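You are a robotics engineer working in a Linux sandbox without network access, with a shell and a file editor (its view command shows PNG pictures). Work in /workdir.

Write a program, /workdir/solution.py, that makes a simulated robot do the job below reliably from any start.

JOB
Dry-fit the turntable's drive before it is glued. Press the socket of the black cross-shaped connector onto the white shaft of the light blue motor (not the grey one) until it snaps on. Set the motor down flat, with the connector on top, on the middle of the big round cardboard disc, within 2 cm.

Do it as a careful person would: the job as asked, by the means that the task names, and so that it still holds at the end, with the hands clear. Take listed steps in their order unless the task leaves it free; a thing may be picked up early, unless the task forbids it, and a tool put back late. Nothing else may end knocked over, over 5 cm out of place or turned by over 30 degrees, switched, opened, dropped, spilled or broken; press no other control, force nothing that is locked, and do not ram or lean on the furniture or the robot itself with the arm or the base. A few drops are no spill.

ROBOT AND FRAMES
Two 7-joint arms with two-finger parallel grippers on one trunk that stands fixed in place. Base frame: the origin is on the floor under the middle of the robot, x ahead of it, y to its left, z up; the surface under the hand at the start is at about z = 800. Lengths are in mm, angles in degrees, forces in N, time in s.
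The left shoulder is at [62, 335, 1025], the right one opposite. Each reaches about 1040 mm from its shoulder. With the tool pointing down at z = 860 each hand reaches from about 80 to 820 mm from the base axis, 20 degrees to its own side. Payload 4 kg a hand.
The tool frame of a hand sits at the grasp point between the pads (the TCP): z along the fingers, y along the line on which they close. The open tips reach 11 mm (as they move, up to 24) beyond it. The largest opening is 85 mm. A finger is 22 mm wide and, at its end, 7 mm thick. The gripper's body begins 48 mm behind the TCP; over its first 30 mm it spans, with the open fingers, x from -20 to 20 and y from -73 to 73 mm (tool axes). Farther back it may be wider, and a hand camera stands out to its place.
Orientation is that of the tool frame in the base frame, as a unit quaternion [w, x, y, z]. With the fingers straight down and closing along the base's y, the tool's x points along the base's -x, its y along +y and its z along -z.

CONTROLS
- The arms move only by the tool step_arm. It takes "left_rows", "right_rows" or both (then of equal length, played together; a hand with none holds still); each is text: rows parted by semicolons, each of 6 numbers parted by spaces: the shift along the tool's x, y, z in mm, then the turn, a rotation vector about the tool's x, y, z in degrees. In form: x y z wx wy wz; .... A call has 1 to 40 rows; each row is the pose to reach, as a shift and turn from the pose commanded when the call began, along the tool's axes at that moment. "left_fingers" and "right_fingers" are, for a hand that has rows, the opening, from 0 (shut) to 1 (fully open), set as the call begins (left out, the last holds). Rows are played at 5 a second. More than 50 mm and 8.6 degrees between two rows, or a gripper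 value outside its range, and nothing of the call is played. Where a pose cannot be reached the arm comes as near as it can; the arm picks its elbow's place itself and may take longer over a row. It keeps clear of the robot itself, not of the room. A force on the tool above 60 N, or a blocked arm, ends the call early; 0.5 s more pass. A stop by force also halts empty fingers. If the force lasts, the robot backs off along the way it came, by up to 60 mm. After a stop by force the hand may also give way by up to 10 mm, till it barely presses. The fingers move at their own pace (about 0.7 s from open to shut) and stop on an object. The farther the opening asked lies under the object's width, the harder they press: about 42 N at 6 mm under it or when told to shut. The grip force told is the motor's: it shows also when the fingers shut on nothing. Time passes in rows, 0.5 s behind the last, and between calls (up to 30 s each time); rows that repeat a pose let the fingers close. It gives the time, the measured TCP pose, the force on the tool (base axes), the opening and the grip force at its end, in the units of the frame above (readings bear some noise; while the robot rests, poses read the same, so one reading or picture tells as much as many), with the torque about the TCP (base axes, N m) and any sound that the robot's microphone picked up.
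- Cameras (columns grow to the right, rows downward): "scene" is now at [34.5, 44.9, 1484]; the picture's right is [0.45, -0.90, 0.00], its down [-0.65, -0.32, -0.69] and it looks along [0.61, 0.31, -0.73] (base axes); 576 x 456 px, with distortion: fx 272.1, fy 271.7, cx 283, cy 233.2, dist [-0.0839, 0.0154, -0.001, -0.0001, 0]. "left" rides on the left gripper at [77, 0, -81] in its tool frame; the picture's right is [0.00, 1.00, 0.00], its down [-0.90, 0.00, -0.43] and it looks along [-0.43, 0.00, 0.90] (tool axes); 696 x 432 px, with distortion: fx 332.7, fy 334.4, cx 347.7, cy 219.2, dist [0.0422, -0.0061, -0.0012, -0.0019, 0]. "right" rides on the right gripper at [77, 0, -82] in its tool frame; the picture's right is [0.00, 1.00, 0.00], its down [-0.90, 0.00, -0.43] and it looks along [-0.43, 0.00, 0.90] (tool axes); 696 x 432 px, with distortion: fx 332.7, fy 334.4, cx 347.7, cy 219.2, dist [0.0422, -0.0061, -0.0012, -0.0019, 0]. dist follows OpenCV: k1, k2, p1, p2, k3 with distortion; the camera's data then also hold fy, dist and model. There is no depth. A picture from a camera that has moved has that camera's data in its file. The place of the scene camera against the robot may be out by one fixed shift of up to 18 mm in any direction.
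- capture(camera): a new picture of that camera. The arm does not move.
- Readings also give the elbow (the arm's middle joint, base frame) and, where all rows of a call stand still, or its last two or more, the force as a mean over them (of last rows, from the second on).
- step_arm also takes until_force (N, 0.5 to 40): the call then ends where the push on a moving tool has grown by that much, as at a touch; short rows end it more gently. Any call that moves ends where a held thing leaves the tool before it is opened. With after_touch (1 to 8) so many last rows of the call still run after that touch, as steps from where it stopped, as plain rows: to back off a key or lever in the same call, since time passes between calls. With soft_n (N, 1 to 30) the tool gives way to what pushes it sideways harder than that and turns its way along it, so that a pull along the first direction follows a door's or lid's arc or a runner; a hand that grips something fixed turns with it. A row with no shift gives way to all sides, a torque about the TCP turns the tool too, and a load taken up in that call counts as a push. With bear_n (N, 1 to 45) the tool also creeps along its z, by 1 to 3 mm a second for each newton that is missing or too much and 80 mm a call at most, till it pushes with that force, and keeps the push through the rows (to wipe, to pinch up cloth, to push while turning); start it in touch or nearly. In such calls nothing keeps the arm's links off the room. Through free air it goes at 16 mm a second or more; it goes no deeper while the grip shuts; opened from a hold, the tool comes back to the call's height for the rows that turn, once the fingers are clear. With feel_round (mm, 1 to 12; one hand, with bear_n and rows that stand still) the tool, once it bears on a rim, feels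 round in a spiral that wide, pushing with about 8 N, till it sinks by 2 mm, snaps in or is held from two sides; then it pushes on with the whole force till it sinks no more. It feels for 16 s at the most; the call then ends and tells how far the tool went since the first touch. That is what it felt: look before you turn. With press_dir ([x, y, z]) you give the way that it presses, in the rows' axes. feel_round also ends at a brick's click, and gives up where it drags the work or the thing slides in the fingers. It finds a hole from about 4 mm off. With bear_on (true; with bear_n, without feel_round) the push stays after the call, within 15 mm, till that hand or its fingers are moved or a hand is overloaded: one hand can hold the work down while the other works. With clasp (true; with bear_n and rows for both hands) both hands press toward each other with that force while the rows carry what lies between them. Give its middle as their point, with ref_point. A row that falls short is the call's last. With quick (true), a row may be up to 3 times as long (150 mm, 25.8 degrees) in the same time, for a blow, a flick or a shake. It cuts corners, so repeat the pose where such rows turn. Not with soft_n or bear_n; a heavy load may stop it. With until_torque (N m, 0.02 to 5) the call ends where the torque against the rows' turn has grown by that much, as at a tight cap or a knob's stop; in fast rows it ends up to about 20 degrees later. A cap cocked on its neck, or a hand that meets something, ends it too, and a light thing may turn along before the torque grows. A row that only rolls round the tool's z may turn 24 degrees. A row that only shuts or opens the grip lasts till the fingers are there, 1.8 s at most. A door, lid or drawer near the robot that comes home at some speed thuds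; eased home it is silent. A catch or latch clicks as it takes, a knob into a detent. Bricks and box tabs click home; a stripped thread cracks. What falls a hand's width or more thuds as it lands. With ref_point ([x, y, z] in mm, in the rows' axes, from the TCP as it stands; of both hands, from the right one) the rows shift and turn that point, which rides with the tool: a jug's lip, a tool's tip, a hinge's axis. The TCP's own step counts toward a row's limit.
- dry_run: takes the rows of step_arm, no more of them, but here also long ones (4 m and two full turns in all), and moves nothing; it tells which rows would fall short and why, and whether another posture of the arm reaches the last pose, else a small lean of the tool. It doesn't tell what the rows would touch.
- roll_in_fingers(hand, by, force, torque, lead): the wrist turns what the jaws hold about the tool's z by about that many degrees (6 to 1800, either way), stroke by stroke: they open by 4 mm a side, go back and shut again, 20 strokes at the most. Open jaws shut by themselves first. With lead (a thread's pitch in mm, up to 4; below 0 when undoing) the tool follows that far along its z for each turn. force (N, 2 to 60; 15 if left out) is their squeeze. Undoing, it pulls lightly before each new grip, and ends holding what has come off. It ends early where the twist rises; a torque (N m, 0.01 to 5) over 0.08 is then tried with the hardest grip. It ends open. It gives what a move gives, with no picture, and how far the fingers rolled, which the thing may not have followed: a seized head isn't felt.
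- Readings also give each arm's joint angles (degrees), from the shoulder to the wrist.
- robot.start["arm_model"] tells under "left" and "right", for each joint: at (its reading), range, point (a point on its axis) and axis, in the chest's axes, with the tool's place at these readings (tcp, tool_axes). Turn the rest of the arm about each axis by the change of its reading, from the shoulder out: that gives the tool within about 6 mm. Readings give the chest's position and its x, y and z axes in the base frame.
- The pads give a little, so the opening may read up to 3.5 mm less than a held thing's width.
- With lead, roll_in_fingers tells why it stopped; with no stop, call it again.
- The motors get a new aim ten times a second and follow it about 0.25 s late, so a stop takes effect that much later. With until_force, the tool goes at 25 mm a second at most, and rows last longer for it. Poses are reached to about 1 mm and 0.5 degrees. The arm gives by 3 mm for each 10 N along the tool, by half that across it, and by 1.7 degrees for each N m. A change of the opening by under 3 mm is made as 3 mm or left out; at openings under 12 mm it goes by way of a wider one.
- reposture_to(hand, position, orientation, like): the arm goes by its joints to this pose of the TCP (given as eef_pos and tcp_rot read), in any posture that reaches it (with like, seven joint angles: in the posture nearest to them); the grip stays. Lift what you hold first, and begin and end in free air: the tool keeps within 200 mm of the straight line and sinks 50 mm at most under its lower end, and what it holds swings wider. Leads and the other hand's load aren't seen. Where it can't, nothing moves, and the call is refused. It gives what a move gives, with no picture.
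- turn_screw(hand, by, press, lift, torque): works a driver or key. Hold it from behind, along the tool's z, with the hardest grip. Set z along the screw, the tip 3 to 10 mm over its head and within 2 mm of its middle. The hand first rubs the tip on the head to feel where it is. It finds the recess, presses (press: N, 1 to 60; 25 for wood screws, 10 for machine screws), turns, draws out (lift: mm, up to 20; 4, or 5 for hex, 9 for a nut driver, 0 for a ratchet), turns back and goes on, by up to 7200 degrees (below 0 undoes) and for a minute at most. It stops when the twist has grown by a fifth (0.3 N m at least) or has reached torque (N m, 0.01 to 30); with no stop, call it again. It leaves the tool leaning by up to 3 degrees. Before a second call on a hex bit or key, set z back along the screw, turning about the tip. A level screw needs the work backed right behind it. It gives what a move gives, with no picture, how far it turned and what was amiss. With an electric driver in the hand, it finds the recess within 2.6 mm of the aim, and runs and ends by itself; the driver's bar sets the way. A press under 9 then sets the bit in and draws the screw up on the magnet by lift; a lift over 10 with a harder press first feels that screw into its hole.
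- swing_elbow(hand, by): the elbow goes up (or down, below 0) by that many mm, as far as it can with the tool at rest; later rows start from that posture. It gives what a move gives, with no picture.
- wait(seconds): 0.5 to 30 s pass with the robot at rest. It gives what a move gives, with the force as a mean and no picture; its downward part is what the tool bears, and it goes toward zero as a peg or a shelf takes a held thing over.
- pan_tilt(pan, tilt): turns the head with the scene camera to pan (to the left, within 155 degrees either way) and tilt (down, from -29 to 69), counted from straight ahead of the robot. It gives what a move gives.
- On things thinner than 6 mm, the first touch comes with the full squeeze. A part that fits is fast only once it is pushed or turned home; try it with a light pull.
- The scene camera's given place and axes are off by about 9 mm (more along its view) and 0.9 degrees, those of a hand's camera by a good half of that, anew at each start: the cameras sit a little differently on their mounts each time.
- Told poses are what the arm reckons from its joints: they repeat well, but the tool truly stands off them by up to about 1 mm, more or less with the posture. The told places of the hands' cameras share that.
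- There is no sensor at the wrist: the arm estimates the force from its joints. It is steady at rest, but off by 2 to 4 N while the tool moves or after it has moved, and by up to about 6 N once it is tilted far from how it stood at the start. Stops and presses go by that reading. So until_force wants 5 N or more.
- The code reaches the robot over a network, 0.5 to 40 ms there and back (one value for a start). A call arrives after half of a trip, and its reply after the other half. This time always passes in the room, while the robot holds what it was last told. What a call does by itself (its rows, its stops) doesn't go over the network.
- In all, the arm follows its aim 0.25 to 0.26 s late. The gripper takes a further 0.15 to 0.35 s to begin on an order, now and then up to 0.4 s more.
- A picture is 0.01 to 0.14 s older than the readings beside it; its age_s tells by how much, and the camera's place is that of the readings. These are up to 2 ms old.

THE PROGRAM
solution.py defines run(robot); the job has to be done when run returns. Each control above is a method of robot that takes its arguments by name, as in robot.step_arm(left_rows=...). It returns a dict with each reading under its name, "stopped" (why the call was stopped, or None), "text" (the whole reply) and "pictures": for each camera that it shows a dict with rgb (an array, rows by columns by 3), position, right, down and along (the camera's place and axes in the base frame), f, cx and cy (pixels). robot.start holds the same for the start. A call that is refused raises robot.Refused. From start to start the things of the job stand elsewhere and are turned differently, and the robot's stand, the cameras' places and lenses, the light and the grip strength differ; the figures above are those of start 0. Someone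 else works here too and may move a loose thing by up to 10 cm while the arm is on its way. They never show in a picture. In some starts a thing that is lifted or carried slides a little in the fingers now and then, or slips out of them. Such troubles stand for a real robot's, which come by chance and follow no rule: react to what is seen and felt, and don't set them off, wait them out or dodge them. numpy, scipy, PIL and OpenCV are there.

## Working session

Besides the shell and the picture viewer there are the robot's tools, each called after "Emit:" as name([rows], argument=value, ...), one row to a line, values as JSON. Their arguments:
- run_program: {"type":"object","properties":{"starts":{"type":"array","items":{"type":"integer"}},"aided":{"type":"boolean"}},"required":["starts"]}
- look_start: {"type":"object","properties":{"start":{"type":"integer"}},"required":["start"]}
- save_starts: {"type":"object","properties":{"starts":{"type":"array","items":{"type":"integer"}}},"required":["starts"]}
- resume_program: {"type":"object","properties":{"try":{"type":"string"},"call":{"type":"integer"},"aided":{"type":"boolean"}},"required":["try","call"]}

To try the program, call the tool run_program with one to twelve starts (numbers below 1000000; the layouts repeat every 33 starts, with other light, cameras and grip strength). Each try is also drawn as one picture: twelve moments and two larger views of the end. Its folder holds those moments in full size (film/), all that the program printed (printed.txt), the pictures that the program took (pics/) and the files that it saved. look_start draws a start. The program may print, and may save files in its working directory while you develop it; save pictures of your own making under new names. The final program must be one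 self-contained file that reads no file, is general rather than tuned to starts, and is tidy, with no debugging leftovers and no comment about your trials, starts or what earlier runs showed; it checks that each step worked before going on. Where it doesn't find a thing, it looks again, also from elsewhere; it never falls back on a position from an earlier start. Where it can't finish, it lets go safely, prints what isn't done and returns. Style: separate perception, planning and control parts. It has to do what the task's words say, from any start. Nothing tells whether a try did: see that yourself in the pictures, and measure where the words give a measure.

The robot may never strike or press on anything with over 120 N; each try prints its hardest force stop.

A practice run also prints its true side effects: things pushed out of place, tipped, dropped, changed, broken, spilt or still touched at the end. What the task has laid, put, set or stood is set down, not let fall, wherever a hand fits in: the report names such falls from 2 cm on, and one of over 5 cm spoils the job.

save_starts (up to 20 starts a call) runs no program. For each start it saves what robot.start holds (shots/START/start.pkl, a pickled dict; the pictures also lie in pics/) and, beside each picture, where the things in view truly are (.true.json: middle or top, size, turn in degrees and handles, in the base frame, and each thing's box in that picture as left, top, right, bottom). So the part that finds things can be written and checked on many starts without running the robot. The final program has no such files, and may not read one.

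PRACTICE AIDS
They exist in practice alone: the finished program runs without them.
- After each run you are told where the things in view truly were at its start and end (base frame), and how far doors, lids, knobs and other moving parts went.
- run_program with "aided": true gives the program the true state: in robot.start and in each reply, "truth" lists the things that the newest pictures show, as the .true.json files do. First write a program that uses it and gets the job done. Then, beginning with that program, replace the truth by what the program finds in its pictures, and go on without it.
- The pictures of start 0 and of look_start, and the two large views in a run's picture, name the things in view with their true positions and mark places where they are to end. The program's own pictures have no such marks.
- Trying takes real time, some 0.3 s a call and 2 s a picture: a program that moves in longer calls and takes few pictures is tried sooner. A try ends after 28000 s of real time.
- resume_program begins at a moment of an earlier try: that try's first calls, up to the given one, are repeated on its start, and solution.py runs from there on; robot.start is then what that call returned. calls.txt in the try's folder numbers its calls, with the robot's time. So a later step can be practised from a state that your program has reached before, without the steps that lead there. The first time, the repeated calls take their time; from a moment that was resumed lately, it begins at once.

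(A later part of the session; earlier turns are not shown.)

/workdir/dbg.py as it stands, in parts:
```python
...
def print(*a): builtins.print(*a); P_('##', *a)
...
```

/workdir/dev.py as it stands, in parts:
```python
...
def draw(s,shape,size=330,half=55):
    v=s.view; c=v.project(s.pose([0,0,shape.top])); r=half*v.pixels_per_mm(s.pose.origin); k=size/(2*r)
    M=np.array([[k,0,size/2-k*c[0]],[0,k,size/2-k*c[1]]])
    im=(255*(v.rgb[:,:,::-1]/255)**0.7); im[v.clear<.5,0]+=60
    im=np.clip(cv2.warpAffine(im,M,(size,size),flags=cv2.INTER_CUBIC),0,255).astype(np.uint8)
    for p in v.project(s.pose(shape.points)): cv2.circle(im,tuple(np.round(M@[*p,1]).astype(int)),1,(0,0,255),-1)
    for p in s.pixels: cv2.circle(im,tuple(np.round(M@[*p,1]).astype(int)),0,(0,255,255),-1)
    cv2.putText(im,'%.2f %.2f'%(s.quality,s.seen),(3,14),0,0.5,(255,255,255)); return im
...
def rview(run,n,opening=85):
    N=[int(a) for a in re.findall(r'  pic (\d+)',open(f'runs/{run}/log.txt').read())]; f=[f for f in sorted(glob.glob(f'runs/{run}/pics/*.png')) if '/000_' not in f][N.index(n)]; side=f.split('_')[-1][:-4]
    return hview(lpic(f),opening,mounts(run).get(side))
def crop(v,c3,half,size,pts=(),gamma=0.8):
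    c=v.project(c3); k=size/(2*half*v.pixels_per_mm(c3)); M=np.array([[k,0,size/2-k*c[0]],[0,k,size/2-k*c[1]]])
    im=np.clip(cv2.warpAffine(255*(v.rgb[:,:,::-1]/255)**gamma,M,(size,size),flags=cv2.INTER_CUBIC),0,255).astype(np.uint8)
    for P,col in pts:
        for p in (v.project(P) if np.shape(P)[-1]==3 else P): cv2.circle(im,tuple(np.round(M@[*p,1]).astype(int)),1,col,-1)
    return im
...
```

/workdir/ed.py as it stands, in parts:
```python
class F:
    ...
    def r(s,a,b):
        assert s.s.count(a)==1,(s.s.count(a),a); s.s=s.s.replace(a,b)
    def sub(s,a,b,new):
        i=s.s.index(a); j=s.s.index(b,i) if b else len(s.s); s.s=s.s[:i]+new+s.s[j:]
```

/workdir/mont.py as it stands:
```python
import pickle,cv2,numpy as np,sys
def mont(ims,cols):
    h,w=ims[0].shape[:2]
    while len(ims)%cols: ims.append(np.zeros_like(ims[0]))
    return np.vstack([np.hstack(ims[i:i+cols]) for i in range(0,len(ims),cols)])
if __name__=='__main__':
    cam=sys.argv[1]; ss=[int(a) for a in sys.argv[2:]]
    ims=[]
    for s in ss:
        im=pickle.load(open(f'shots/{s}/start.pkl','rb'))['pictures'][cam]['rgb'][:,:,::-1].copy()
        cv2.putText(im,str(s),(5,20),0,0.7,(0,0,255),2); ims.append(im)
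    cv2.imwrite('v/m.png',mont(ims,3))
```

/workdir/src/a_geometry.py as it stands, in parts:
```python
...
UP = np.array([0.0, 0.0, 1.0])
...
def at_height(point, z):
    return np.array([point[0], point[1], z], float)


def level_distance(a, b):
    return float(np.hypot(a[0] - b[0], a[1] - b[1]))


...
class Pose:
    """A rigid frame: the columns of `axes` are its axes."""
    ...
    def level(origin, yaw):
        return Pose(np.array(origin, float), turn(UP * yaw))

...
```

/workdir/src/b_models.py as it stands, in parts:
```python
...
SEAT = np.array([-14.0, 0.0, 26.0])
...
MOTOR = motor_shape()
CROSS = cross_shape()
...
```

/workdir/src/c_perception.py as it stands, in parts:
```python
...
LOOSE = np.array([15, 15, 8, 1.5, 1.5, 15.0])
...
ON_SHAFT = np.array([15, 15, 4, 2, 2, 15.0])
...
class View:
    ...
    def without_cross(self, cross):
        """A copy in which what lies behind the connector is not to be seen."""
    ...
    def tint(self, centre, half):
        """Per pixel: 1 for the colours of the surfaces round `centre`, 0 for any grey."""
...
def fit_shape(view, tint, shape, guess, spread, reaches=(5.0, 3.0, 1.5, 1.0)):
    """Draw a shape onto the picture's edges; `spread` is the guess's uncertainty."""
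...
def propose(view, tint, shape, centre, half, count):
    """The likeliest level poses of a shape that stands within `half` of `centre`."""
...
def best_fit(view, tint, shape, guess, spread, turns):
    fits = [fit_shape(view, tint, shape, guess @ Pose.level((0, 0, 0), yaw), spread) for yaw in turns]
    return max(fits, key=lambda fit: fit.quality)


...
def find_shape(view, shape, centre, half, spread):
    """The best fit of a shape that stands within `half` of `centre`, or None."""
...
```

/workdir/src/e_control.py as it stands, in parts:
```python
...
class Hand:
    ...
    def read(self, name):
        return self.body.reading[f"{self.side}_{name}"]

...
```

```bash
cd /workdir && cat src/f_job.py; cat build.sh dbg.py
```

```text
# =============================================================================
# Searching: where to point the cameras
# =============================================================================

WORKSPACE = np.array([620.0, 50.0, TABLE_Z])
WORKSPACE_HALF = 500.0
HEAD_POSES = ((0, 50), (25, 56), (-25, 44))
SWEEP = [np.array([x, y, TABLE_Z]) for x in (450.0, 650.0, 830.0) for y in (-250.0, -50.0, 150.0, 350.0)]
LEAST_BLUE = 0.1


class Scout:
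    """Finds the things anew before each step, first where they were last seen."""

    def __init__(self, body):
        self.body = body
        self.last_seen = {}

    def look_at(self, place, distance):
        """A view of a place by the hand best suited for it, or None."""
        def drawback(side):
            return (level_distance(place, SHOULDERS[side]) + 150 * (side not in self.body.at_work)
                    + 400 * (self.body.hands[side].mount is None))

        for side in sorted(SHOULDERS, key=drawback):
            pose = viewing_pose(side, place, distance)
            if pose:
                hand = self.body.use(side)
                hand.move(pose, FULL_OPENING)
                return hand.look()
        return None

    def leads(self, name, spot):
        """Places worth a close look; `spot` picks them from a picture of the head's camera."""
        if name in self.last_seen:
            yield self.last_seen[name]
        for pan, tilt in HEAD_POSES:
            yield from spot(self.body.overview(pan, tilt))
        yield from SWEEP

    def inspect(self, shape, place):
        """Look for a part round a place, until it is in the middle of the picture."""
        for _ in range(3):
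            view = self.look_at(place, 230)
            if view is None:
                return None
            sighting = find_shape(view, shape, place, 130, LOOSE)
            if sighting is None or level_distance(sighting.pose.origin, place) < 50:
                return sighting
            place = at_height(sighting.pose.origin, TABLE_Z)
        return None

    def find(self, shape):
        for place in self.leads(shape.name, lambda view: spot_candidates(view, shape, WORKSPACE, WORKSPACE_HALF)[:2]):
            sighting = self.inspect(shape, place)
            if sighting and (shape is CROSS or blueness(sighting.view, sighting.pose) > LEAST_BLUE):
                self.last_seen[shape.name] = resting_pose(sighting).origin
                return sighting
        raise Setback(f"the {shape.name} was not found")

    def find_disc(self):
        for place in self.leads("disc", lambda view: find_discs(view, WORKSPACE, WORKSPACE_HALF)):
            for _ in range(3):
                view = self.look_at(place, 380)
                found = find_discs(view, place, 150) if view else []
                if not found:
                    break
                if level_distance(found[0], place) < 45:
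                    self.last_seen["disc"] = found[0]
                    return found[0]
                place = found[0]
        raise Setback("the disc was not found")

    def calibrate(self, hand, shape, place):
        """Measure how the hand's camera sits, from views of a part from several sides."""
        sightings = []
        for distance, twists in ((260, (0,)), (170, (-90, -70, -50)), (170, (0,)), (170, (90, 70, 50))):
            pose = next(filter(None, (viewing_pose(hand.side, place, distance, t) for t in twists)), None)
            if pose is None:
                raise Setback(f"the {shape.name} cannot be viewed from all sides")
            hand.move(pose, FULL_OPENING)
            sightings.append(find_shape(hand.look(), shape, place, 40, LOOSE))
            if sightings[-1] is None:
                raise Setback(f"the {shape.name} is not where it was")
        mount, pose, misfit = solve_mount(sightings)
        if misfit > 1.0:
            raise Setback(f"the views of the {shape.name} disagree")
        hand.mount = mount
        return pose


# =============================================================================
# The job
# =============================================================================

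MOST_STEPS = 30
CARRY_HEIGHT = 18.0
# The socket's lead-in is widest a little toward the flat; later aims go round that.
AIM_OFFSETS = ((0.5, 0), (0.5, 0), (0.9, 0), (0.5, 0.6), (0.5, -0.6), (0, 0), (1.2, 0.6), (1.2, -0.6), (-0.5, 0))
ENTRY_STAGES = ((14.0, 0.8), (19.0, 1.8))
SNAP_FORCE = 52.0
PLACE_TOLERANCE = 6.0


class Job:
    def __init__(self, robot):
        self.body = Body(robot)
        self.scout = Scout(self.body)
        self.started = False
        self.snapped = False
        self.placed = False

    def advance(self):
        """Look at how things stand and do the next step that is missing."""
        disc = self.scout.find_disc() if self.snapped else None
        sighting = self.scout.find(MOTOR)
        motor = resting_pose(sighting)
        self.started = sighting.rider is not None
        if not self.started:
            self.snapped = False
            self.start_connector(resting_pose(self.scout.find(CROSS)), motor)
        elif not self.snapped:
            self.press_home(motor)
        elif level_distance(motor.origin, disc) > PLACE_TOLERANCE:
            self.carry_motor(motor, plan_delivery(motor, disc) or self.plan_shift(motor, None))
        else:
            self.body.park()
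            self.placed = True

    def plan_shift(self, motor, cross):
        disc = self.scout.find_disc()
        obstacles = clutter(self.body.overview(*HEAD_POSES[0]), WORKSPACE, WORKSPACE_HALF)
        plan = plan_shift(motor, cross, disc, obstacles)
        if plan is None:
            raise Setback("no hand can bring the motor within reach")
        return plan

    def hover(self, side, shape, pose, grip):
        """Bring a hand over a part and measure the part from there."""
        hand = self.body.use(side)
        if hand.mount is None:
            pose = self.scout.calibrate(hand, shape, pose.origin)
        for _ in range(3):
            hand.move(raised(pose @ grip, HOVER), FULL_OPENING)
            sighting = find_shape(hand.look(), shape, pose.origin, 40, RESTING)
            if sighting is None:
                break
            before, pose = pose, resting_pose(sighting)
            if abs(wrap(pose.yaw - before.yaw)) > 10:
                break
            if level_distance(pose.origin, before.origin) < 10:
                return hand, pose
        raise Setback(f"the {shape.name} is not where it was")

    def pick(self, shape, pose, plan, widest):
        """Grip and lift a part; returns the hand and the part's pose in the tool's frame."""
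        hand, pose = self.hover(plan.side, shape, pose, plan.grip)
        hand.move(raised(pose @ plan.grip, HOVER - 5), GRIP_OPENING)
        hand.grip(pose @ plan.grip, widest)
        held = hand.pose.inverse() @ pose
        hand.move(raised(hand.aim, CARRY_HEIGHT), step=10.0)
        return hand, held

    def carry_motor(self, motor, plan):
        """Carry the motor in short legs; if it sags in the fingers, set it down early."""
        hand, held = self.pick(MOTOR, motor, plan, TERMINAL_WIDTH + 4)
        shape, place = (CROSS, Pose.level(SEAT, 0)) if self.started else (MOTOR, Pose.level((0, 0, 0), 0))
        first = fit_held(hand.look(), shape, hand.pose @ held @ place)
        watched = hand.pose.inverse() @ first.pose
        path = hand.path_to(raised(plan.goal @ plan.grip, CARRY_HEIGHT), 10.0)
        for pose in path[::-4][::-1]:
            self.scout.last_seen[MOTOR.name] = at_height(pose(held.origin), TABLE_Z)
            hand.move(pose, step=10.5)
            if has_sagged(hand.look(), shape, hand.pose @ watched, first.quality):
                print("The motor has slid in the fingers: taking it anew.")
                break
        hand.set_down()

    def start_connector(self, cross, motor):
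        """Put the socket over the shaft and push until it has gone part of the way on."""
        plan = plan_press(cross, motor)
        if plan is None:
            self.carry_motor(motor, self.plan_shift(motor, cross))
            return
        hand, held = self.pick(CROSS, cross, plan, 39)
        for pose in approach_to_shaft(hand.aim, motor, plan.grip):
            hand.move(pose, step=20.0)
        for offset in AIM_OFFSETS:
            hand.move(sighting_pose(motor, plan.grip), step=15.0)
            motor, held = self.sight_shaft(hand, motor, held)
            if self.try_socket(hand, motor @ Pose.level(SHAFT_TOP + at_height(offset, 0), 0) @ held.inverse()):
                hand.ease_off()
                hand.let_go()
                return
        raise Setback("the socket did not go onto the shaft")

    def try_socket(self, hand, mouth):
        """Push down from where socket and shaft meet, harder only if the socket sinks."""
        hand.move(raised(mouth, 6), step=15.0)
        hand.move(raised(mouth, 2))
        self.body.sounds.clear()
        rest, top = hand.upward_force, mouth.origin[2]
        for force, least_depth in ENTRY_STAGES:
            resisted = hand.push_down(rest + force, top - 12, 1.5)
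            self.snapped = self.body.heard("snap")
            if not (self.snapped or (resisted and top - hand.pose.origin[2] > least_depth)):
                hand.move(raised(mouth, 8), step=6.0)
                return False
        return True

    def sight_shaft(self, hand, motor, held):
        """Measure the motor and the connector in the fingers in one picture."""
        view = hand.look()
        cross = fit_held(view, CROSS, hand.pose @ held)
        if cross.quality < 0.5 or cross.pose.tilt > 12:
            raise Setback("the connector does not sit right in the fingers")
        sighting = find_shape(view.without_cross(cross.pose), MOTOR, motor.origin, 20, FLAT)
        if sighting is None or abs(wrap(sighting.pose.yaw - motor.yaw)) > 20:
            raise Setback("the motor is not where it was")
        return resting_pose(sighting), hand.pose.inverse() @ cross.pose

    def press_home(self, motor):
        """Press on the connector's middle with shut fingertips until it snaps on."""
        plan = plan_fingertip_press(motor)
        if plan is None:
            self.carry_motor(motor, self.plan_shift(motor, None))
            return
        hand, motor = self.hover(plan.side, MOTOR, motor, raised(plan.grip, -25))
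        seated = motor @ plan.grip
        hand.play([hand.aim], 0.0)
        hand.move(raised(seated, 13), step=10.0)
        self.body.sounds.clear()
        resisted = hand.push_down(SNAP_FORCE, seated.origin[2] - 4, 2.0)
        is_down = abs(hand.pose.origin[2] - seated.origin[2]) < 1.5
        self.snapped = self.body.heard("snap") or (resisted and is_down)
        hand.ease_off()
        hand.rise()
        if not self.snapped:
            raise Setback("the connector did not snap on")

    def recover(self):
        for side in sorted(self.body.at_work):
            try:
                self.body.hands[side].recover()
            except Setback as setback:
                print(f"While letting go: {setback}.")


def run(robot):
    job = Job(robot)
    for _ in range(MOST_STEPS):
        try:
            job.advance()
        except Setback as setback:
            print(f"Looking again, because {setback}.")
            job.recover()
        if job.placed:
            print("Done: the connector is snapped on and the motor stands on the disc's middle.")
            return
    if not job.snapped:
        print("Not done: the connector is not snapped onto the blue motor's shaft.")
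    print("Not done: the motor has not been seen on the middle of the disc.")
#!/bin/sh
# ./build.sh = with debug hooks (log.txt in run folder); ./build.sh final = clean
cd /workdir; if [ "$1" = final ]; then cat src/[a-f]_*.py > solution.py; else cat src/[a-f]_*.py dbg.py $1 > solution.py; fi
python -c "import solution" && python -m pyflakes solution.py 2>/dev/null; rm -f log.txt


# ---- debugging hooks (not part of the final program) ----
import builtins, time
np.set_printoptions(precision=1, suppress=True, linewidth=200)
def P_(*a):
    with open('log.txt', 'a') as f: builtins.print(*a, file=f)
def print(*a): builtins.print(*a); P_('##', *a)
def pp(p): return '%s yaw %.1f tilt %.1f' % (p.origin, p.yaw, p.tilt) if p else None
_n = [0]
def _wrap(owner, name, after=None, before=None):
    get = owner.get if isinstance(owner, dict) else lambda n: getattr(owner, n)
    f = get(name)
    def g(*a, **k):
        if before: before(*a, **k)
        r = f(*a, **k)
        if after: after(r, *a, **k)
        return r
    if isinstance(owner, dict): owner[name] = g
    else: setattr(owner, name, g)
def _call(L, body, control, **a):
    _n[0] += 1
    if control == 'reposture_to': P_('  REPOSTURE', a['hand'], L[a['hand'] + '_joint angles'], L['time_s'])
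    for side in ('left', 'right'):
        if side + '_rows' in a:
            P = body.hands[side].pose
            P_('    %d %s t%.1f' % (_n[0], side[0].upper(), L['time_s']), P.origin, 'h%.0f l%.1f' % (wrap(heading_of(P)), 180 - P.tilt), 'F', L[side + '_force'], 'op', L[side + '_opening'], 'j7', L[side + '_joint angles'][6],
               'U' if 'until_force' in a else '', (L['stopped'] or '')[:130],
               {k: v for k, v in L.items() if k not in body.robot.start and k != 'truth' and 'allow' not in k and 'mean' not in k and 'stopped' not in k} or '')
def _pic(r, body, camera): _n[0] += 1; P_('  pic', _n[0], camera)
G_ = globals()
_wrap(Body, 'call', _call); _wrap(Body, 'picture', _pic)
_wrap(G_, 'best_fit', lambda r, v, t, sh, *a: P_('     fit', sh.name, pp(r.pose), 'q%.2f s%.2f' % (r.quality, r.seen)))
_wrap(G_, 'find_shape', lambda r, v, sh, c, *a: P_('  FIND', sh.name, c, '->', r and (pp(r.pose), 'q%.2f s%.2f' % (r.quality, r.seen), r.rider and pp(r.pose.inverse() @ r.rider), 'blue %.2f' % blueness(r.view, r.pose) if sh is MOTOR else '')))
_wrap(G_, 'solve_mount', lambda r, *a: P_('  MOUNT', np.round(r[0], 2).tolist(), pp(r[1]), '%.2f' % r[2]))
_wrap(G_, 'find_discs', lambda r, *a: P_('  DISC', r))
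_wrap(G_, 'spot_candidates', lambda r, v, sh, *a: P_('  CAND', sh.name, r[:3]))
_wrap(Job, 'advance', before=lambda j: P_('ADVANCE'))
_wrap(Job, 'pick', lambda r, j, sh, p, plan, w: P_('  PICKED', r[0].opening), lambda j, sh, p, plan, w: P_('  PICK', sh.name, plan.side, 'h%.0f l%.0f' % (wrap(heading_of(plan.grip)), 180 - plan.grip.tilt), 'goal', pp(plan.goal)))
_wrap(Job, 'sight_shaft', lambda r, j, h, m, held: P_('  SIGHT', pp(r[0]), 'moved', r[0](SEAT) - m(SEAT), 'held', r[1].origin, 'change', pp(held.inverse() @ r[1])))
_wrap(Hand, 'push_down', lambda r, h, f, floor, s: P_('  PUSH %.0f: %.1f N, %.1f over floor' % (f, h.upward_force, h.pose.origin[2] - floor), h.body.sounds))
_wrap(G_, 'fit_held', lambda s, v, sh, e: P_('  HELD', sh.name, pp(e.inverse() @ s.pose), 'q%.2f s%.2f' % (s.quality, s.seen)))
```

```bash
cd /workdir && cat dev.py t8.py replay.py ed.py sh.py; ls runs; nproc
```

```text
import glob,json,pickle,numpy as np,cv2
np.set_printoptions(precision=2,suppress=True,linewidth=160)
DEBUG=False
for f in sorted(glob.glob('/workdir/src/[a-f]_*.py')): exec(compile(open(f).read(),f,'exec'))
from mont import mont
def ld(d,n): return pickle.load(open(f'runs/{d}/{n}.pkl','rb'))
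CAM=Pose(np.array([77,0,-81.5]),np.array([[0,1,0],[-.9023,0,-.4311],[-.4311,0,.9023]]).T)
def hview(pic,opening=85,mount=None):
    v=View(pic,np.zeros(6) if mount is None else mount); v.tool=v.told@CAM.inverse()
    for b in finger_boxes(opening): v.hide(v.tool(b),18 if mount is None else 0)
    return v
def lpic(path):
    p=json.load(open(path.replace('.png','.json'))); p['rgb']=cv2.imread(path)[:,:,::-1].copy(); return p
def draw(s,shape,size=330,half=55):
    v=s.view; c=v.project(s.pose([0,0,shape.top])); r=half*v.pixels_per_mm(s.pose.origin); k=size/(2*r)
    M=np.array([[k,0,size/2-k*c[0]],[0,k,size/2-k*c[1]]])
    im=(255*(v.rgb[:,:,::-1]/255)**0.7); im[v.clear<.5,0]+=60
    im=np.clip(cv2.warpAffine(im,M,(size,size),flags=cv2.INTER_CUBIC),0,255).astype(np.uint8)
    for p in v.project(s.pose(shape.points)): cv2.circle(im,tuple(np.round(M@[*p,1]).astype(int)),1,(0,0,255),-1)
    for p in s.pixels: cv2.circle(im,tuple(np.round(M@[*p,1]).astype(int)),0,(0,255,255),-1)
    cv2.putText(im,'%.2f %.2f'%(s.quality,s.seen),(3,14),0,0.5,(255,255,255)); return im
def truths(s):
    T={}
    for c in ['scene','left','right']:
        for t in json.load(open(f'shots/{s}/pics/000_{c}.true.json'))['things']: T.setdefault(t['name'],t)
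    return T

import re
def mounts(run):
    M={}; side=None
    for l in open(f'runs/{run}/log.txt'):
        if l.startswith('  pic'): side=l.split()[2]
        if 'MOUNT' in l: M[side]=np.array(eval(re.search(r'\[.*?\]',l).group()))
    return M
def rview(run,n,opening=85):
    N=[int(a) for a in re.findall(r'  pic (\d+)',open(f'runs/{run}/log.txt').read())]; f=[f for f in sorted(glob.glob(f'runs/{run}/pics/*.png')) if '/000_' not in f][N.index(n)]; side=f.split('_')[-1][:-4]
    return hview(lpic(f),opening,mounts(run).get(side))
def crop(v,c3,half,size,pts=(),gamma=0.8):
    c=v.project(c3); k=size/(2*half*v.pixels_per_mm(c3)); M=np.array([[k,0,size/2-k*c[0]],[0,k,size/2-k*c[1]]])
    im=np.clip(cv2.warpAffine(255*(v.rgb[:,:,::-1]/255)**gamma,M,(size,size),flags=cv2.INTER_CUBIC),0,255).astype(np.uint8)
    for P,col in pts:
        for p in (v.project(P) if np.shape(P)[-1]==3 else P): cv2.circle(im,tuple(np.round(M@[*p,1]).astype(int)),1,col,-1)
    return im
DTOP=np.array([[min(3*np.cos(a),2.0)-14,3*np.sin(a),36] for a in np.radians(range(0,360,15))])
from dev import *
import sys
ims=[]
for a in sys.argv[1:]:
    r,s,n=a.split(':'); run=f'{r}_start{s}'; v=rview(run,int(n))
    blk=open(f'runs/{run}/log.txt').read().split('  pic %s '%n)[1].split('  pic ')[0]; c=np.array(re.findall(r'FIND motor \[(.*?)\]',blk)[-1].split(),float)
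    sc,g=propose(v,v.tint(c,90),MOTOR,c,60,3)[0]; t=v.tint(g.origin,70); c2=g.origin+UP*26
    P=propose(v,v.tint(c2,90),CROSS,c2,26,3); F=[best_fit(v,t,CROSS,p,ON_SHAFT,(0,90,180,270)) for _,p in P]
    f=fit_motor(v,t,g,LOOSE)
    print(a,round(sc,2),g.origin,round(g.yaw),[(round(s,2),p.origin,round(p.yaw)) for s,p in P],[round(f.quality,2) for f in F],'motor',round(f.quality,2),round(f.seen,2),f.pose.origin,round(f.pose.tilt,1))
    ims.append(crop(v,c2,65,330,[(f.pose(MOTOR.points),(255,0,255))]+[(f.pose(CROSS.points),(0,0,255)) for f in F[:1]]+[(f.pixels,(0,255,255)) for f in F[:1]]))
    w=copy(v); w.rgb=np.dstack([np.clip(t*128+64,0,255)]*3); ims.append(crop(w,c2,65,330,gamma=1))
cv2.imwrite('v/m.png',mont(ims,4))
"""Re-run find_shape on all logged pictures of the given runs; print the weak ones."""
from dev import *
import sys,time
from multiprocessing import Pool
def one(d):
    run=d.split('/')[1]; out=[]; M={}; op=85; Q=[]
    L=open(d+'/log.txt').read().split('  pic ')
    for prev,blk in zip(L,L[1:]):
        n,side=blk.split()[:2]; o=re.findall(r' op ([\d.]+)',prev); op=float(o[-1]) if o else op
        m=re.findall(r'FIND (\w+) \[(.*?)\] -> (.*)',blk)
        if m and op>80:
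            name,c,old=m[-1]; v=rview(run,int(n),op); v.clear[:]=1; v.remount(M.get(side,np.zeros(6)))
            for b in finger_boxes(op): v.hide(v.tool(b),1 if side in M else 18)
            sh=MOTOR if name=='motor' else CROSS; t=time.time()
            r=find_shape(v,sh,np.array(c.split(),float),60,LOOSE); rq=fit_shape(v,v.tint(r.pose.origin,70),CROSS,r.rider,ON_SHAFT).quality if r and r.rider else 0
            Q.append((name,r.quality if r else 0,rq,r.seen if r else 0,blueness(r.view,r.pose) if r and sh is MOTOR else 1,time.time()-t))
            if not r or r.quality<.72 or 0<rq<.72 or Q[-1][4]<.15: out.append('%s:%s %s q%.2f rider %.2f seen %.2f blue %.2f %.1fs | %s'%(run,n,*Q[-1],old[:70]))
        if 'MOUNT' in blk: M[side]=np.array(eval(re.search(r'MOUNT (\[.*?\])',blk).group(1)))
    return out,Q
if __name__=='__main__':
    D=[d for a in sys.argv[1:] for d in sorted(glob.glob(f'runs/{a}*')) if d!='runs/014_start17']; Q=[]
    for out,q in Pool(2).map(one,D):
        Q+=q
        for l in out: print(l)
    for k,sel in (('cross',[q[1] for q in Q if q[0]!='motor']),('bare',[q[1] for q in Q if q[0]=='motor' and not q[2]]),('ridden',[q[1] for q in Q if q[2]]),('rider',[q[2] for q in Q if q[2]]),('seen',[q[3] for q in Q if q[2]]),('time',[q[5] for q in Q])): print(k,len(sel),np.percentile(sel,[0,5,25,50,100]))
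class F:
    def __init__(s,k):
        import glob; s.p=(glob.glob(f'/workdir/src/{k}_*') or ['/workdir/'+k])[0]; s.s=open(s.p).read()
    def __enter__(s): return s
    def __exit__(s,e,*a):
        if not e: open(s.p,'w').write(s.s)
    def r(s,a,b):
        assert s.s.count(a)==1,(s.s.count(a),a); s.s=s.s.replace(a,b)
    def sub(s,a,b,new):
        i=s.s.index(a); j=s.s.index(b,i) if b else len(s.s); s.s=s.s[:i]+new+s.s[j:]
from dev import *
import sys
ims=[]
for a in sys.argv[1:]:
    r,s,n=a.split(':'); v=rview(f'{r}_start{s}',int(n)); im=v.rgb[:,:,::-1].astype(np.uint8)
    im=cv2.resize(im,(546,432)) if im.shape[1]==576 else im[:,75:621].copy(); cv2.putText(im,a,(5,18),0,.6,(0,0,255),2); ims.append(im)
cv2.imwrite('v/m.png',mont(ims,min(3,len(ims))))
003_start6
004_start6
005_start4
006_start28
007_start2
008_start28
009_start2
009_start28
009_start3
009_start5
010_start10
010_start13
010_start14
010_start20
010_start21
010_start3
010_start5
010_start9
011_start0
011_start10
011_start3
012_start0
013_start16
013_start20
013_start3
013_start5
014_start0
014_start16
014_start17
014_start2
014_start4
014_start7
2
```

```bash
cd /workdir && cat > e1.py <<'EOF'
from ed import F
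with F('a') as f:
    f.r('''    @property
    def yaw(self):''','''    def turned(self, *yaws):
        """Copies turned about the frame's own z axis."""
        return [self @ Pose.level((0, 0, 0), yaw) for yaw in yaws]

    @property
    def yaw(self):''')
with F('c') as f:
    f.sub('def best_fit(','def find_shape','''def best_fit(view, tint, shape, guesses, spread):
    return max((fit_shape(view, tint, shape, guess, spread) for guess in guesses),
               key=lambda fit: fit.quality)


def fit_rider(view, tint, motor):
    """The pose of a connector that is seen over a motor, or None."""
    seats = [pose @ Pose.level(SEAT + 3 * UP, 0) for pose in motor.turned(0, 180)]
    attempts = [seat.turned(0, -14, 14) for seat in seats]
    attempts += [pose.turned(0, 90, 180, 270)
                 for _, pose in propose(view, tint, CROSS, motor.origin + UP * SEAT[2], 26, 1)]
    for guesses in attempts:
        rider = best_fit(view, tint, CROSS, guesses, ON_SHAFT)
        if rider.quality > 0.6:
            return rider.pose
    return None


def fit_motor(view, tint, guess, spread):
    """Fit a motor, whether or not the connector is on its shaft."""
    bare = best_fit(view, tint, MOTOR, guess.turned(0, -12, 12, 180), spread)
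    rider = fit_rider(view, tint, bare.pose)
    if rider is None:
        return bare
    guesses = [Pose(at_height(pose(-SEAT), guess.origin[2]), pose.axes) for pose in rider.turned(0, -12, 12)]
    motor = best_fit(view.without_cross(rider), tint, MOTOR, guesses + [bare.pose], spread)
    motor.rider = rider
    return motor if level_distance(rider.origin, motor.pose(SEAT)) < 9 else bare


''')
    f.r("best_fit(view, tint, shape, guess, spread, (0, 90, 180, 270))","best_fit(view, tint, shape, guess.turned(0, 90, 180, 270), spread)")
EOF
python e1.py && export OMP_NUM_THREADS=1 && time python replay.py 011 014
```

```text
011_start0:146 motor q0.00 rider 0.00 seen 0.00 blue 1.00 0.0s | None
014_start0:128 motor q0.90 rider 0.94 seen 0.42 blue 0.10 0.4s | ('[530.4 131.  802. ] yaw -134.6 tilt 1.7', 'q0.91 s0.45', '[-12.9  -0
014_start0:139 motor q0.92 rider 0.88 seen 0.52 blue 0.12 0.4s | ('[534.3 129.6 805.7] yaw -135.9 tilt 1.1', 'q0.92 s0.52', '[-13.7  -0
014_start16:8 motor q0.95 rider 0.00 seen 1.00 blue 0.12 0.4s | ('[423.  320.4 798. ] yaw 160.8 tilt 0.0', 'q0.95 s1.00', None, 'blue 
014_start16:100 motor q0.96 rider 0.70 seen 0.54 blue 0.32 0.4s | None
014_start16:116 motor q0.96 rider 0.70 seen 0.54 blue 0.33 0.4s | ('[521.6 220.9 801.1] yaw 157.9 tilt 0.5', 'q0.96 s0.54', '[-14.    0.
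014_start4:68 motor q0.00 rider 0.00 seen 0.00 blue 1.00 0.0s | None
014_start4:101 motor q0.91 rider 0.94 seen 0.47 blue 0.14 0.4s | ('[ 544.6 -163.4  802.8] yaw -90.7 tilt 1.6', 'q0.91 s0.46', '[-13.3  
014_start7:204 motor q0.00 rider 0.00 seen 0.00 blue 1.00 0.4s | None
cross 50 [0.95 0.95 0.96 0.98 1.  ]
bare 12 [0.   0.   0.68 0.92 0.95]
ridden 96 [0.84 0.85 0.91 0.97 1.  ]
rider 96 [0.7  0.77 0.89 0.94 0.99]
seen 96 [0.29 0.34 0.39 0.5  0.66]
time 158 [0.01 0.15 0.16 0.34 0.5 ]
real	0m29.490s
user	0m48.446s
sys	0m0.957s
```

```bash
cd /workdir; grep -n -A12 "pic 204 " runs/014_start7/log.txt | cut -c1-220; python sh.py 014:7:204 014:16:100 014:16:8
```

```text
378:  pic 204 right
379-     fit motor [632.5  53.3 817.3] yaw -162.0 tilt 1.0 q0.43 s1.00
380-     fit connector [644.2  60.9 841.2] yaw -164.4 tilt 0.8 q0.25 s1.00
381-  FIND motor [629.8  45.  800. ] -> None
382-    205 R t311.8 [ 400.2 -500.3 1049.7] h-26 l0.2 F [-1.1, 1.7, -0.9] op 85.0 j7 -5.3   
383-  pic 208 scene
384-  CAND motor [array([628.,  52., 800.])]
385-    209 L t318.3 [646.2  42.6 923.1] h-26 l0.2 F [1.9, 1.1, 0.3] op 85.0 j7 -2.4   
386-  pic 210 left
387-     fit motor [627.   51.8 803.5] yaw -159.4 tilt 1.0 q0.69 s1.00
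388-     fit connector [638.4  57.3 829.2] yaw -156.9 tilt 1.5 q0.46 s1.00
389-     fit motor [627.   51.7 803.7] yaw -159.2 tilt 1.2 q0.96 s0.40
390-  FIND motor [628.  52. 800.] -> ('[627.   51.7 803.7] yaw -159.2 tilt 1.2', 'q0.96 s0.40', '[-12.6  -0.6  25.6] yaw 2.3 tilt 1.8', 'blue 0.37')
```

View /workdir/v/m.png

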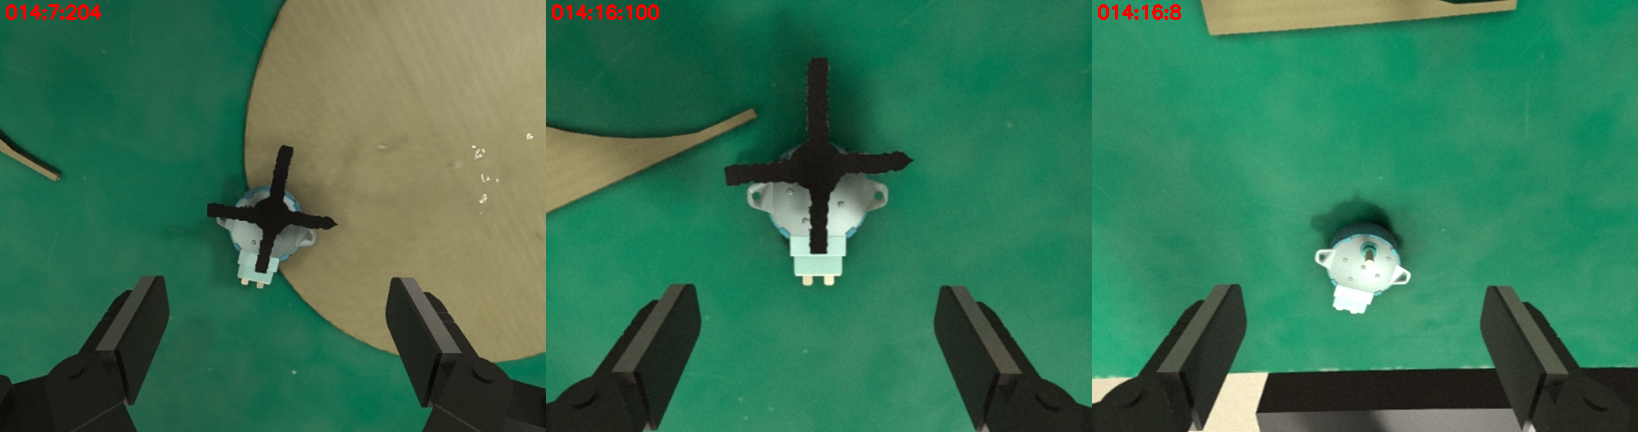

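```bash
cd /workdir && cat > t8.py <<'EOF'
from dev import *
import dev,sys
ims=[]
bf=dev.best_fit; FITS=[]
def b2(*a):
    r=bf(*a); FITS.append((r,a[2])); print('   ',a[2].name,a[3][0].origin,round(a[3][0].yaw),'->',r.pose.origin,round(r.pose.yaw),round(r.pose.tilt,1),'q%.2f s%.2f'%(r.quality,r.seen)); return r
dev.best_fit=b2
for a in sys.argv[1:]:
    r,s,n=a.split(':'); run=f'{r}_start{s}'; v=rview(run,int(n)); FITS.clear()
    blk=open(f'runs/{run}/log.txt').read().split('  pic %s '%n)[1].split('  pic ')[0]; name,c=re.findall(r'FIND (\w+) \[(.*?)\]',blk)[-1]; c=np.array(c.split(),float)
    print(a); find_shape(v,MOTOR if name=='motor' else CROSS,c,60,LOOSE)
    ims+=[draw(f,sh) for f,sh in FITS[:4]]
    t=v.tint(FITS[0][0].pose.origin,70); w=copy(v); w.rgb=np.dstack([np.clip(t*128+64,0,255)]*3); ims.append(crop(w,FITS[0][0].pose.origin+UP*20,55,330,gamma=1))
cv2.imwrite('v/m.png',mont(ims,5))
EOF
python t8.py 014:7:204
```

```text
014:7:204
    motor [625.8  51.  800. ] -160 -> [632.39  53.24 817.13] -162 0.8 q0.42 s1.00
    connector [645.75  57.18 846.17] -162 -> [639.93  55.51 832.43] -157 1.1 q0.97 s1.00
    motor [627.22  50.59 800.  ] -157 -> [632.76  53.34 817.8 ] -162 1.2 q0.60 s0.49
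```

View /workdir/v/m.png

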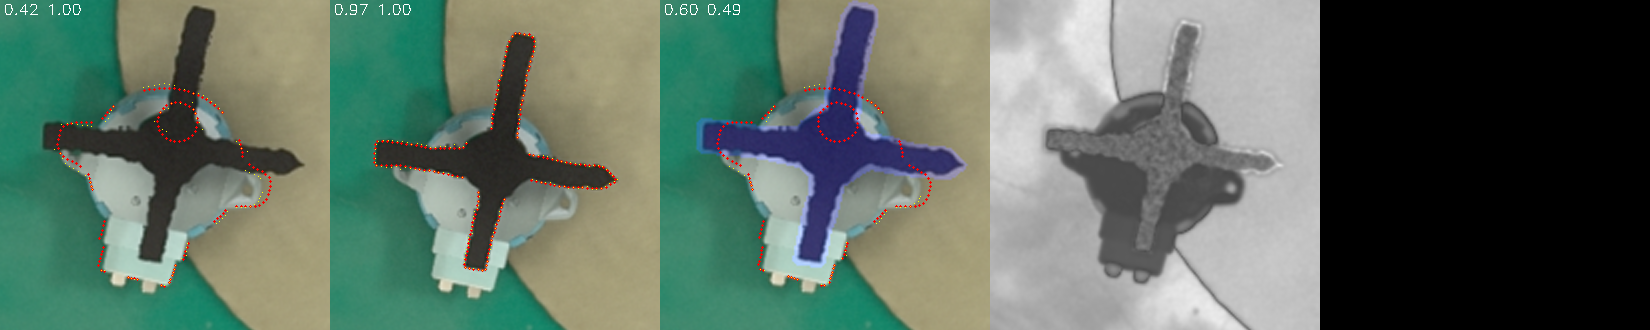

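```bash
cd /workdir && cat > e1.py <<'EOF'
from ed import F
with F('c') as f:
    f.r('''MOUNT_SPREAD = np.array([4, 4, 6, 0.5, 0.5, 0.5])
''','''MOUNT_SPREAD = np.array([4, 4, 6, 0.5, 0.5, 0.5])
WIDE_SEARCH = (5.0, 3.0, 1.5, 1.0)
NARROW_SEARCH = (2.0, 1.5, 1.0)
''')
    f.r("reaches=(5.0, 3.0, 1.5, 1.0)):","reaches=WIDE_SEARCH):")
    f.r('''def best_fit(view, tint, shape, guesses, spread):
    return max((fit_shape(view, tint, shape, guess, spread) for guess in guesses),
               key=lambda fit: fit.quality)
''','''def best_fit(view, tint, shape, guesses, spread, searches=(WIDE_SEARCH,)):
    fits = [fit_shape(view, tint, shape, guess, spread, reaches) for guess in guesses for reaches in searches]
    return max(fits, key=lambda fit: fit.quality)
''')
    f.r('''    motor = best_fit(view.without_cross(rider), tint, MOTOR, guesses + [bare.pose], spread)
''','''    guesses += [Pose(rider(-SEAT), rider.axes), bare.pose]
    motor = best_fit(view.without_cross(rider), tint, MOTOR, guesses, spread, (WIDE_SEARCH, NARROW_SEARCH))
''')
EOF
python e1.py && export OMP_NUM_THREADS=1 && time python replay.py 011 014; grep -v "^    [0-9]" runs/014_start17/log.txt | head -70 | cut -c1-200
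```

```text
011_start0:146 motor q0.00 rider 0.00 seen 0.00 blue 1.00 0.0s | None
014_start0:128 motor q0.90 rider 0.94 seen 0.42 blue 0.10 0.5s | ('[530.4 131.  802. ] yaw -134.6 tilt 1.7', 'q0.91 s0.45', '[-12.9  -0
014_start0:139 motor q0.92 rider 0.88 seen 0.52 blue 0.12 0.5s | ('[534.3 129.6 805.7] yaw -135.9 tilt 1.1', 'q0.92 s0.52', '[-13.7  -0
014_start16:8 motor q0.95 rider 0.00 seen 1.00 blue 0.12 0.4s | ('[423.  320.4 798. ] yaw 160.8 tilt 0.0', 'q0.95 s1.00', None, 'blue 
014_start16:100 motor q0.96 rider 0.70 seen 0.54 blue 0.32 0.5s | None
014_start16:116 motor q0.96 rider 0.70 seen 0.54 blue 0.33 0.5s | ('[521.6 220.9 801.1] yaw 157.9 tilt 0.5', 'q0.96 s0.54', '[-14.    0.
014_start4:68 motor q0.00 rider 0.00 seen 0.00 blue 1.00 0.0s | None
014_start4:101 motor q0.91 rider 0.94 seen 0.47 blue 0.14 0.4s | ('[ 544.6 -163.4  802.8] yaw -90.7 tilt 1.6', 'q0.91 s0.46', '[-13.3  
cross 50 [0.95 0.95 0.96 0.98 1.  ]
bare 11 [0.   0.   0.91 0.92 0.95]
ridden 97 [0.84 0.85 0.91 0.97 1.  ]
rider 97 [0.7  0.77 0.89 0.94 0.99]
seen 97 [0.28 0.34 0.39 0.5  0.66]
time 158 [0.01 0.13 0.15 0.41 0.55]
ADVANCE
  pic 5 scene
  CAND motor [array([376.,  60., 800.])]
  pic 7 left
     fit motor [367.6  52.6 792.9] yaw 11.7 tilt 2.1 q0.83 s1.00
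     fit connector [350.   48.6 821.2] yaw 36.5 tilt 1.6 q0.12 s0.95
  FIND motor [376.  60. 800.] -> ('[367.6  52.6 792.9] yaw 11.7 tilt 2.1', 'q0.83 s1.00', None, 'blue 0.28')
  pic 11 scene
  CAND connector [array([ 552., -148.,  800.]), array([750., 362., 800.]), array([ 906., -338.,  800.])]
  pic 13 right
     fit connector [ 544.4 -150.5  792.3] yaw -89.4 tilt 0.7 q1.00 s1.00
  FIND connector [ 552. -148.  800.] -> ('[ 544.4 -150.5  792.3] yaw -89.4 tilt 0.7', 'q1.00 s1.00', None, '')
  PICK connector right h47 l0 goal [353.9  49.7 836. ] yaw 11.7 tilt 0.0
  pic 15 right
     fit connector [ 543.8 -150.5  792.3] yaw -89.5 tilt 0.8 q0.99 s1.00
  FIND connector [ 544.4 -150.5  800. ] -> ('[ 543.8 -150.5  792.3] yaw -89.5 tilt 0.8', 'q0.99 s1.00', None, '')
  pic 17 right
     fit connector [ 544.2 -147.4  791.4] yaw -89.4 tilt 0.3 q0.98 s1.00
  FIND connector [ 544.4 -150.5  800. ] -> ('[ 544.2 -147.4  791.4] yaw -89.4 tilt 0.3', 'q0.98 s1.00', None, '')
  pic 19 right
     fit connector [ 544.2 -150.3  791.7] yaw -89.4 tilt 0.6 q0.99 s1.00
  FIND connector [ 544.4 -150.5  800. ] -> ('[ 544.2 -150.3  791.7] yaw -89.4 tilt 0.6', 'q0.99 s1.00', None, '')
  pic 21 right
     fit connector [ 547.2 -150.6  791.2] yaw -89.5 tilt 0.2 q0.98 s1.00
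  FIND connector [ 544.4 -150.5  800. ] -> ('[ 547.2 -150.6  791.2] yaw -89.5 tilt 0.2', 'q0.98 s1.00', None, '')
  MOUNT [-0.89, 2.86, -8.5, 0.36, 0.02, 0.07] [ 545.7 -149.   799.9] yaw -89.5 tilt 0.2 0.29
  pic 23 right
     fit connector [ 545.7 -149.2  799.8] yaw -89.4 tilt 0.2 q0.99 s1.00
  FIND connector [ 545.7 -149.   799.9] -> ('[ 545.7 -149.2  799.8] yaw -89.4 tilt 0.2', 'q0.99 s1.00', None, '')
  PICKED 33.5
  pic 31 right
## Looking again, because the connector does not sit right in the fingers.
ADVANCE
  pic 40 right
     fit motor [370.4  58.2 801.4] yaw 11.8 tilt 1.8 q0.80 s1.00
     fit connector [360.2  52.8 827.8] yaw 1.9 tilt 2.1 q0.20 s1.00
  FIND motor [367.6  52.6 800. ] -> ('[370.4  58.2 801.4] yaw 11.8 tilt 1.8', 'q0.80 s1.00', None, 'blue 0.36')
  pic 42 right
     fit connector [ 547.1 -146.9  800. ] yaw -88.6 tilt 0.7 q0.99 s1.00
  FIND connector [ 544.4 -150.5  800. ] -> ('[ 547.1 -146.9  800. ] yaw -88.6 tilt 0.7', 'q0.99 s1.00', None, '')
  PICK connector right h47 l0 goal [356.7  55.4 836. ] yaw 11.8 tilt 0.0
  pic 44 right
     fit connector [ 546.8 -147.1  800. ] yaw -88.6 tilt 0.1 q0.99 s1.00
  FIND connector [ 547.1 -146.9  800. ] -> ('[ 546.8 -147.1  800. ] yaw -88.6 tilt 0.1', 'q0.99 s1.00', None, '')
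  PICKED 33.5
  pic 52 right
## Looking again, because the connector does not sit right in the fingers.
ADVANCE
  pic 61 right
     fit motor [369.8  58.8 802.2] yaw 11.8 tilt 1.8 q0.83 s1.00
     fit connector [359.6  53.2 828.2] yaw 2.0 tilt 1.9 q0.20 s1.00
  FIND motor [370.4  58.2 800. ] -> ('[369.8  58.8 802.2] yaw 11.8 tilt 1.8', 'q0.83 s1.00', None, 'blue 0.37')
  pic 63 right
     fit connector [ 547.3 -145.1  800.4] yaw -88.2 tilt 0.9 q0.99 s1.00
  FIND connector [ 547.1 -146.9  800. ] -> ('[ 547.3 -145.1  800.4] yaw -88.2 tilt 0.9', 'q0.99 s1.00', None, '')
  PICK connector right h47 l0 goal [356.1  55.9 836. ] yaw 11.8 tilt 0.0
  pic 65 right
     fit connector [ 547.  -145.8  800. ] yaw -88.1 tilt 0.1 q0.98 s1.00
  FIND connector [ 547.3 -145.1  800. ] -> ('[ 547.  -145.8  800. ] yaw -88.1 tilt 0.1', 'q0.98 s1.00', None, '')
  PICKED 33.5
  pic 73 right
## Looking again, because the connector does not sit right in the fingers.
ADVANCE
  pic 82 right
     fit motor [370.7  58.3 801.4] yaw 11.7 tilt 1.8 q0.81 s1.00
     fit connector [361.2  52.1 828.8] yaw 1.7 tilt 2.1 q0.19 s1.00
  FIND motor [369.8  58.8 800. ] -> ('[370.7  58.3 801.4] yaw 11.7 tilt 1.8', 'q0.81 s1.00', None, 'blue 0.38')
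  pic 84 right
     fit connector [ 547.  -143.5  800.2] yaw -87.4 tilt 0.7 q1.00 s1.00
  FIND connector [ 547.3 -145.1  800. ] -> ('[ 547.  -143.5  800.2] yaw -87.4 tilt 0.7', 'q1.00 s1.00', None, '')
real	0m32.811s
user	0m54.100s
sys	0m0.758s
```

```bash
cd /workdir; python sh.py 014:17:31 014:17:40 014:17:7
```

```text
(no output)
```

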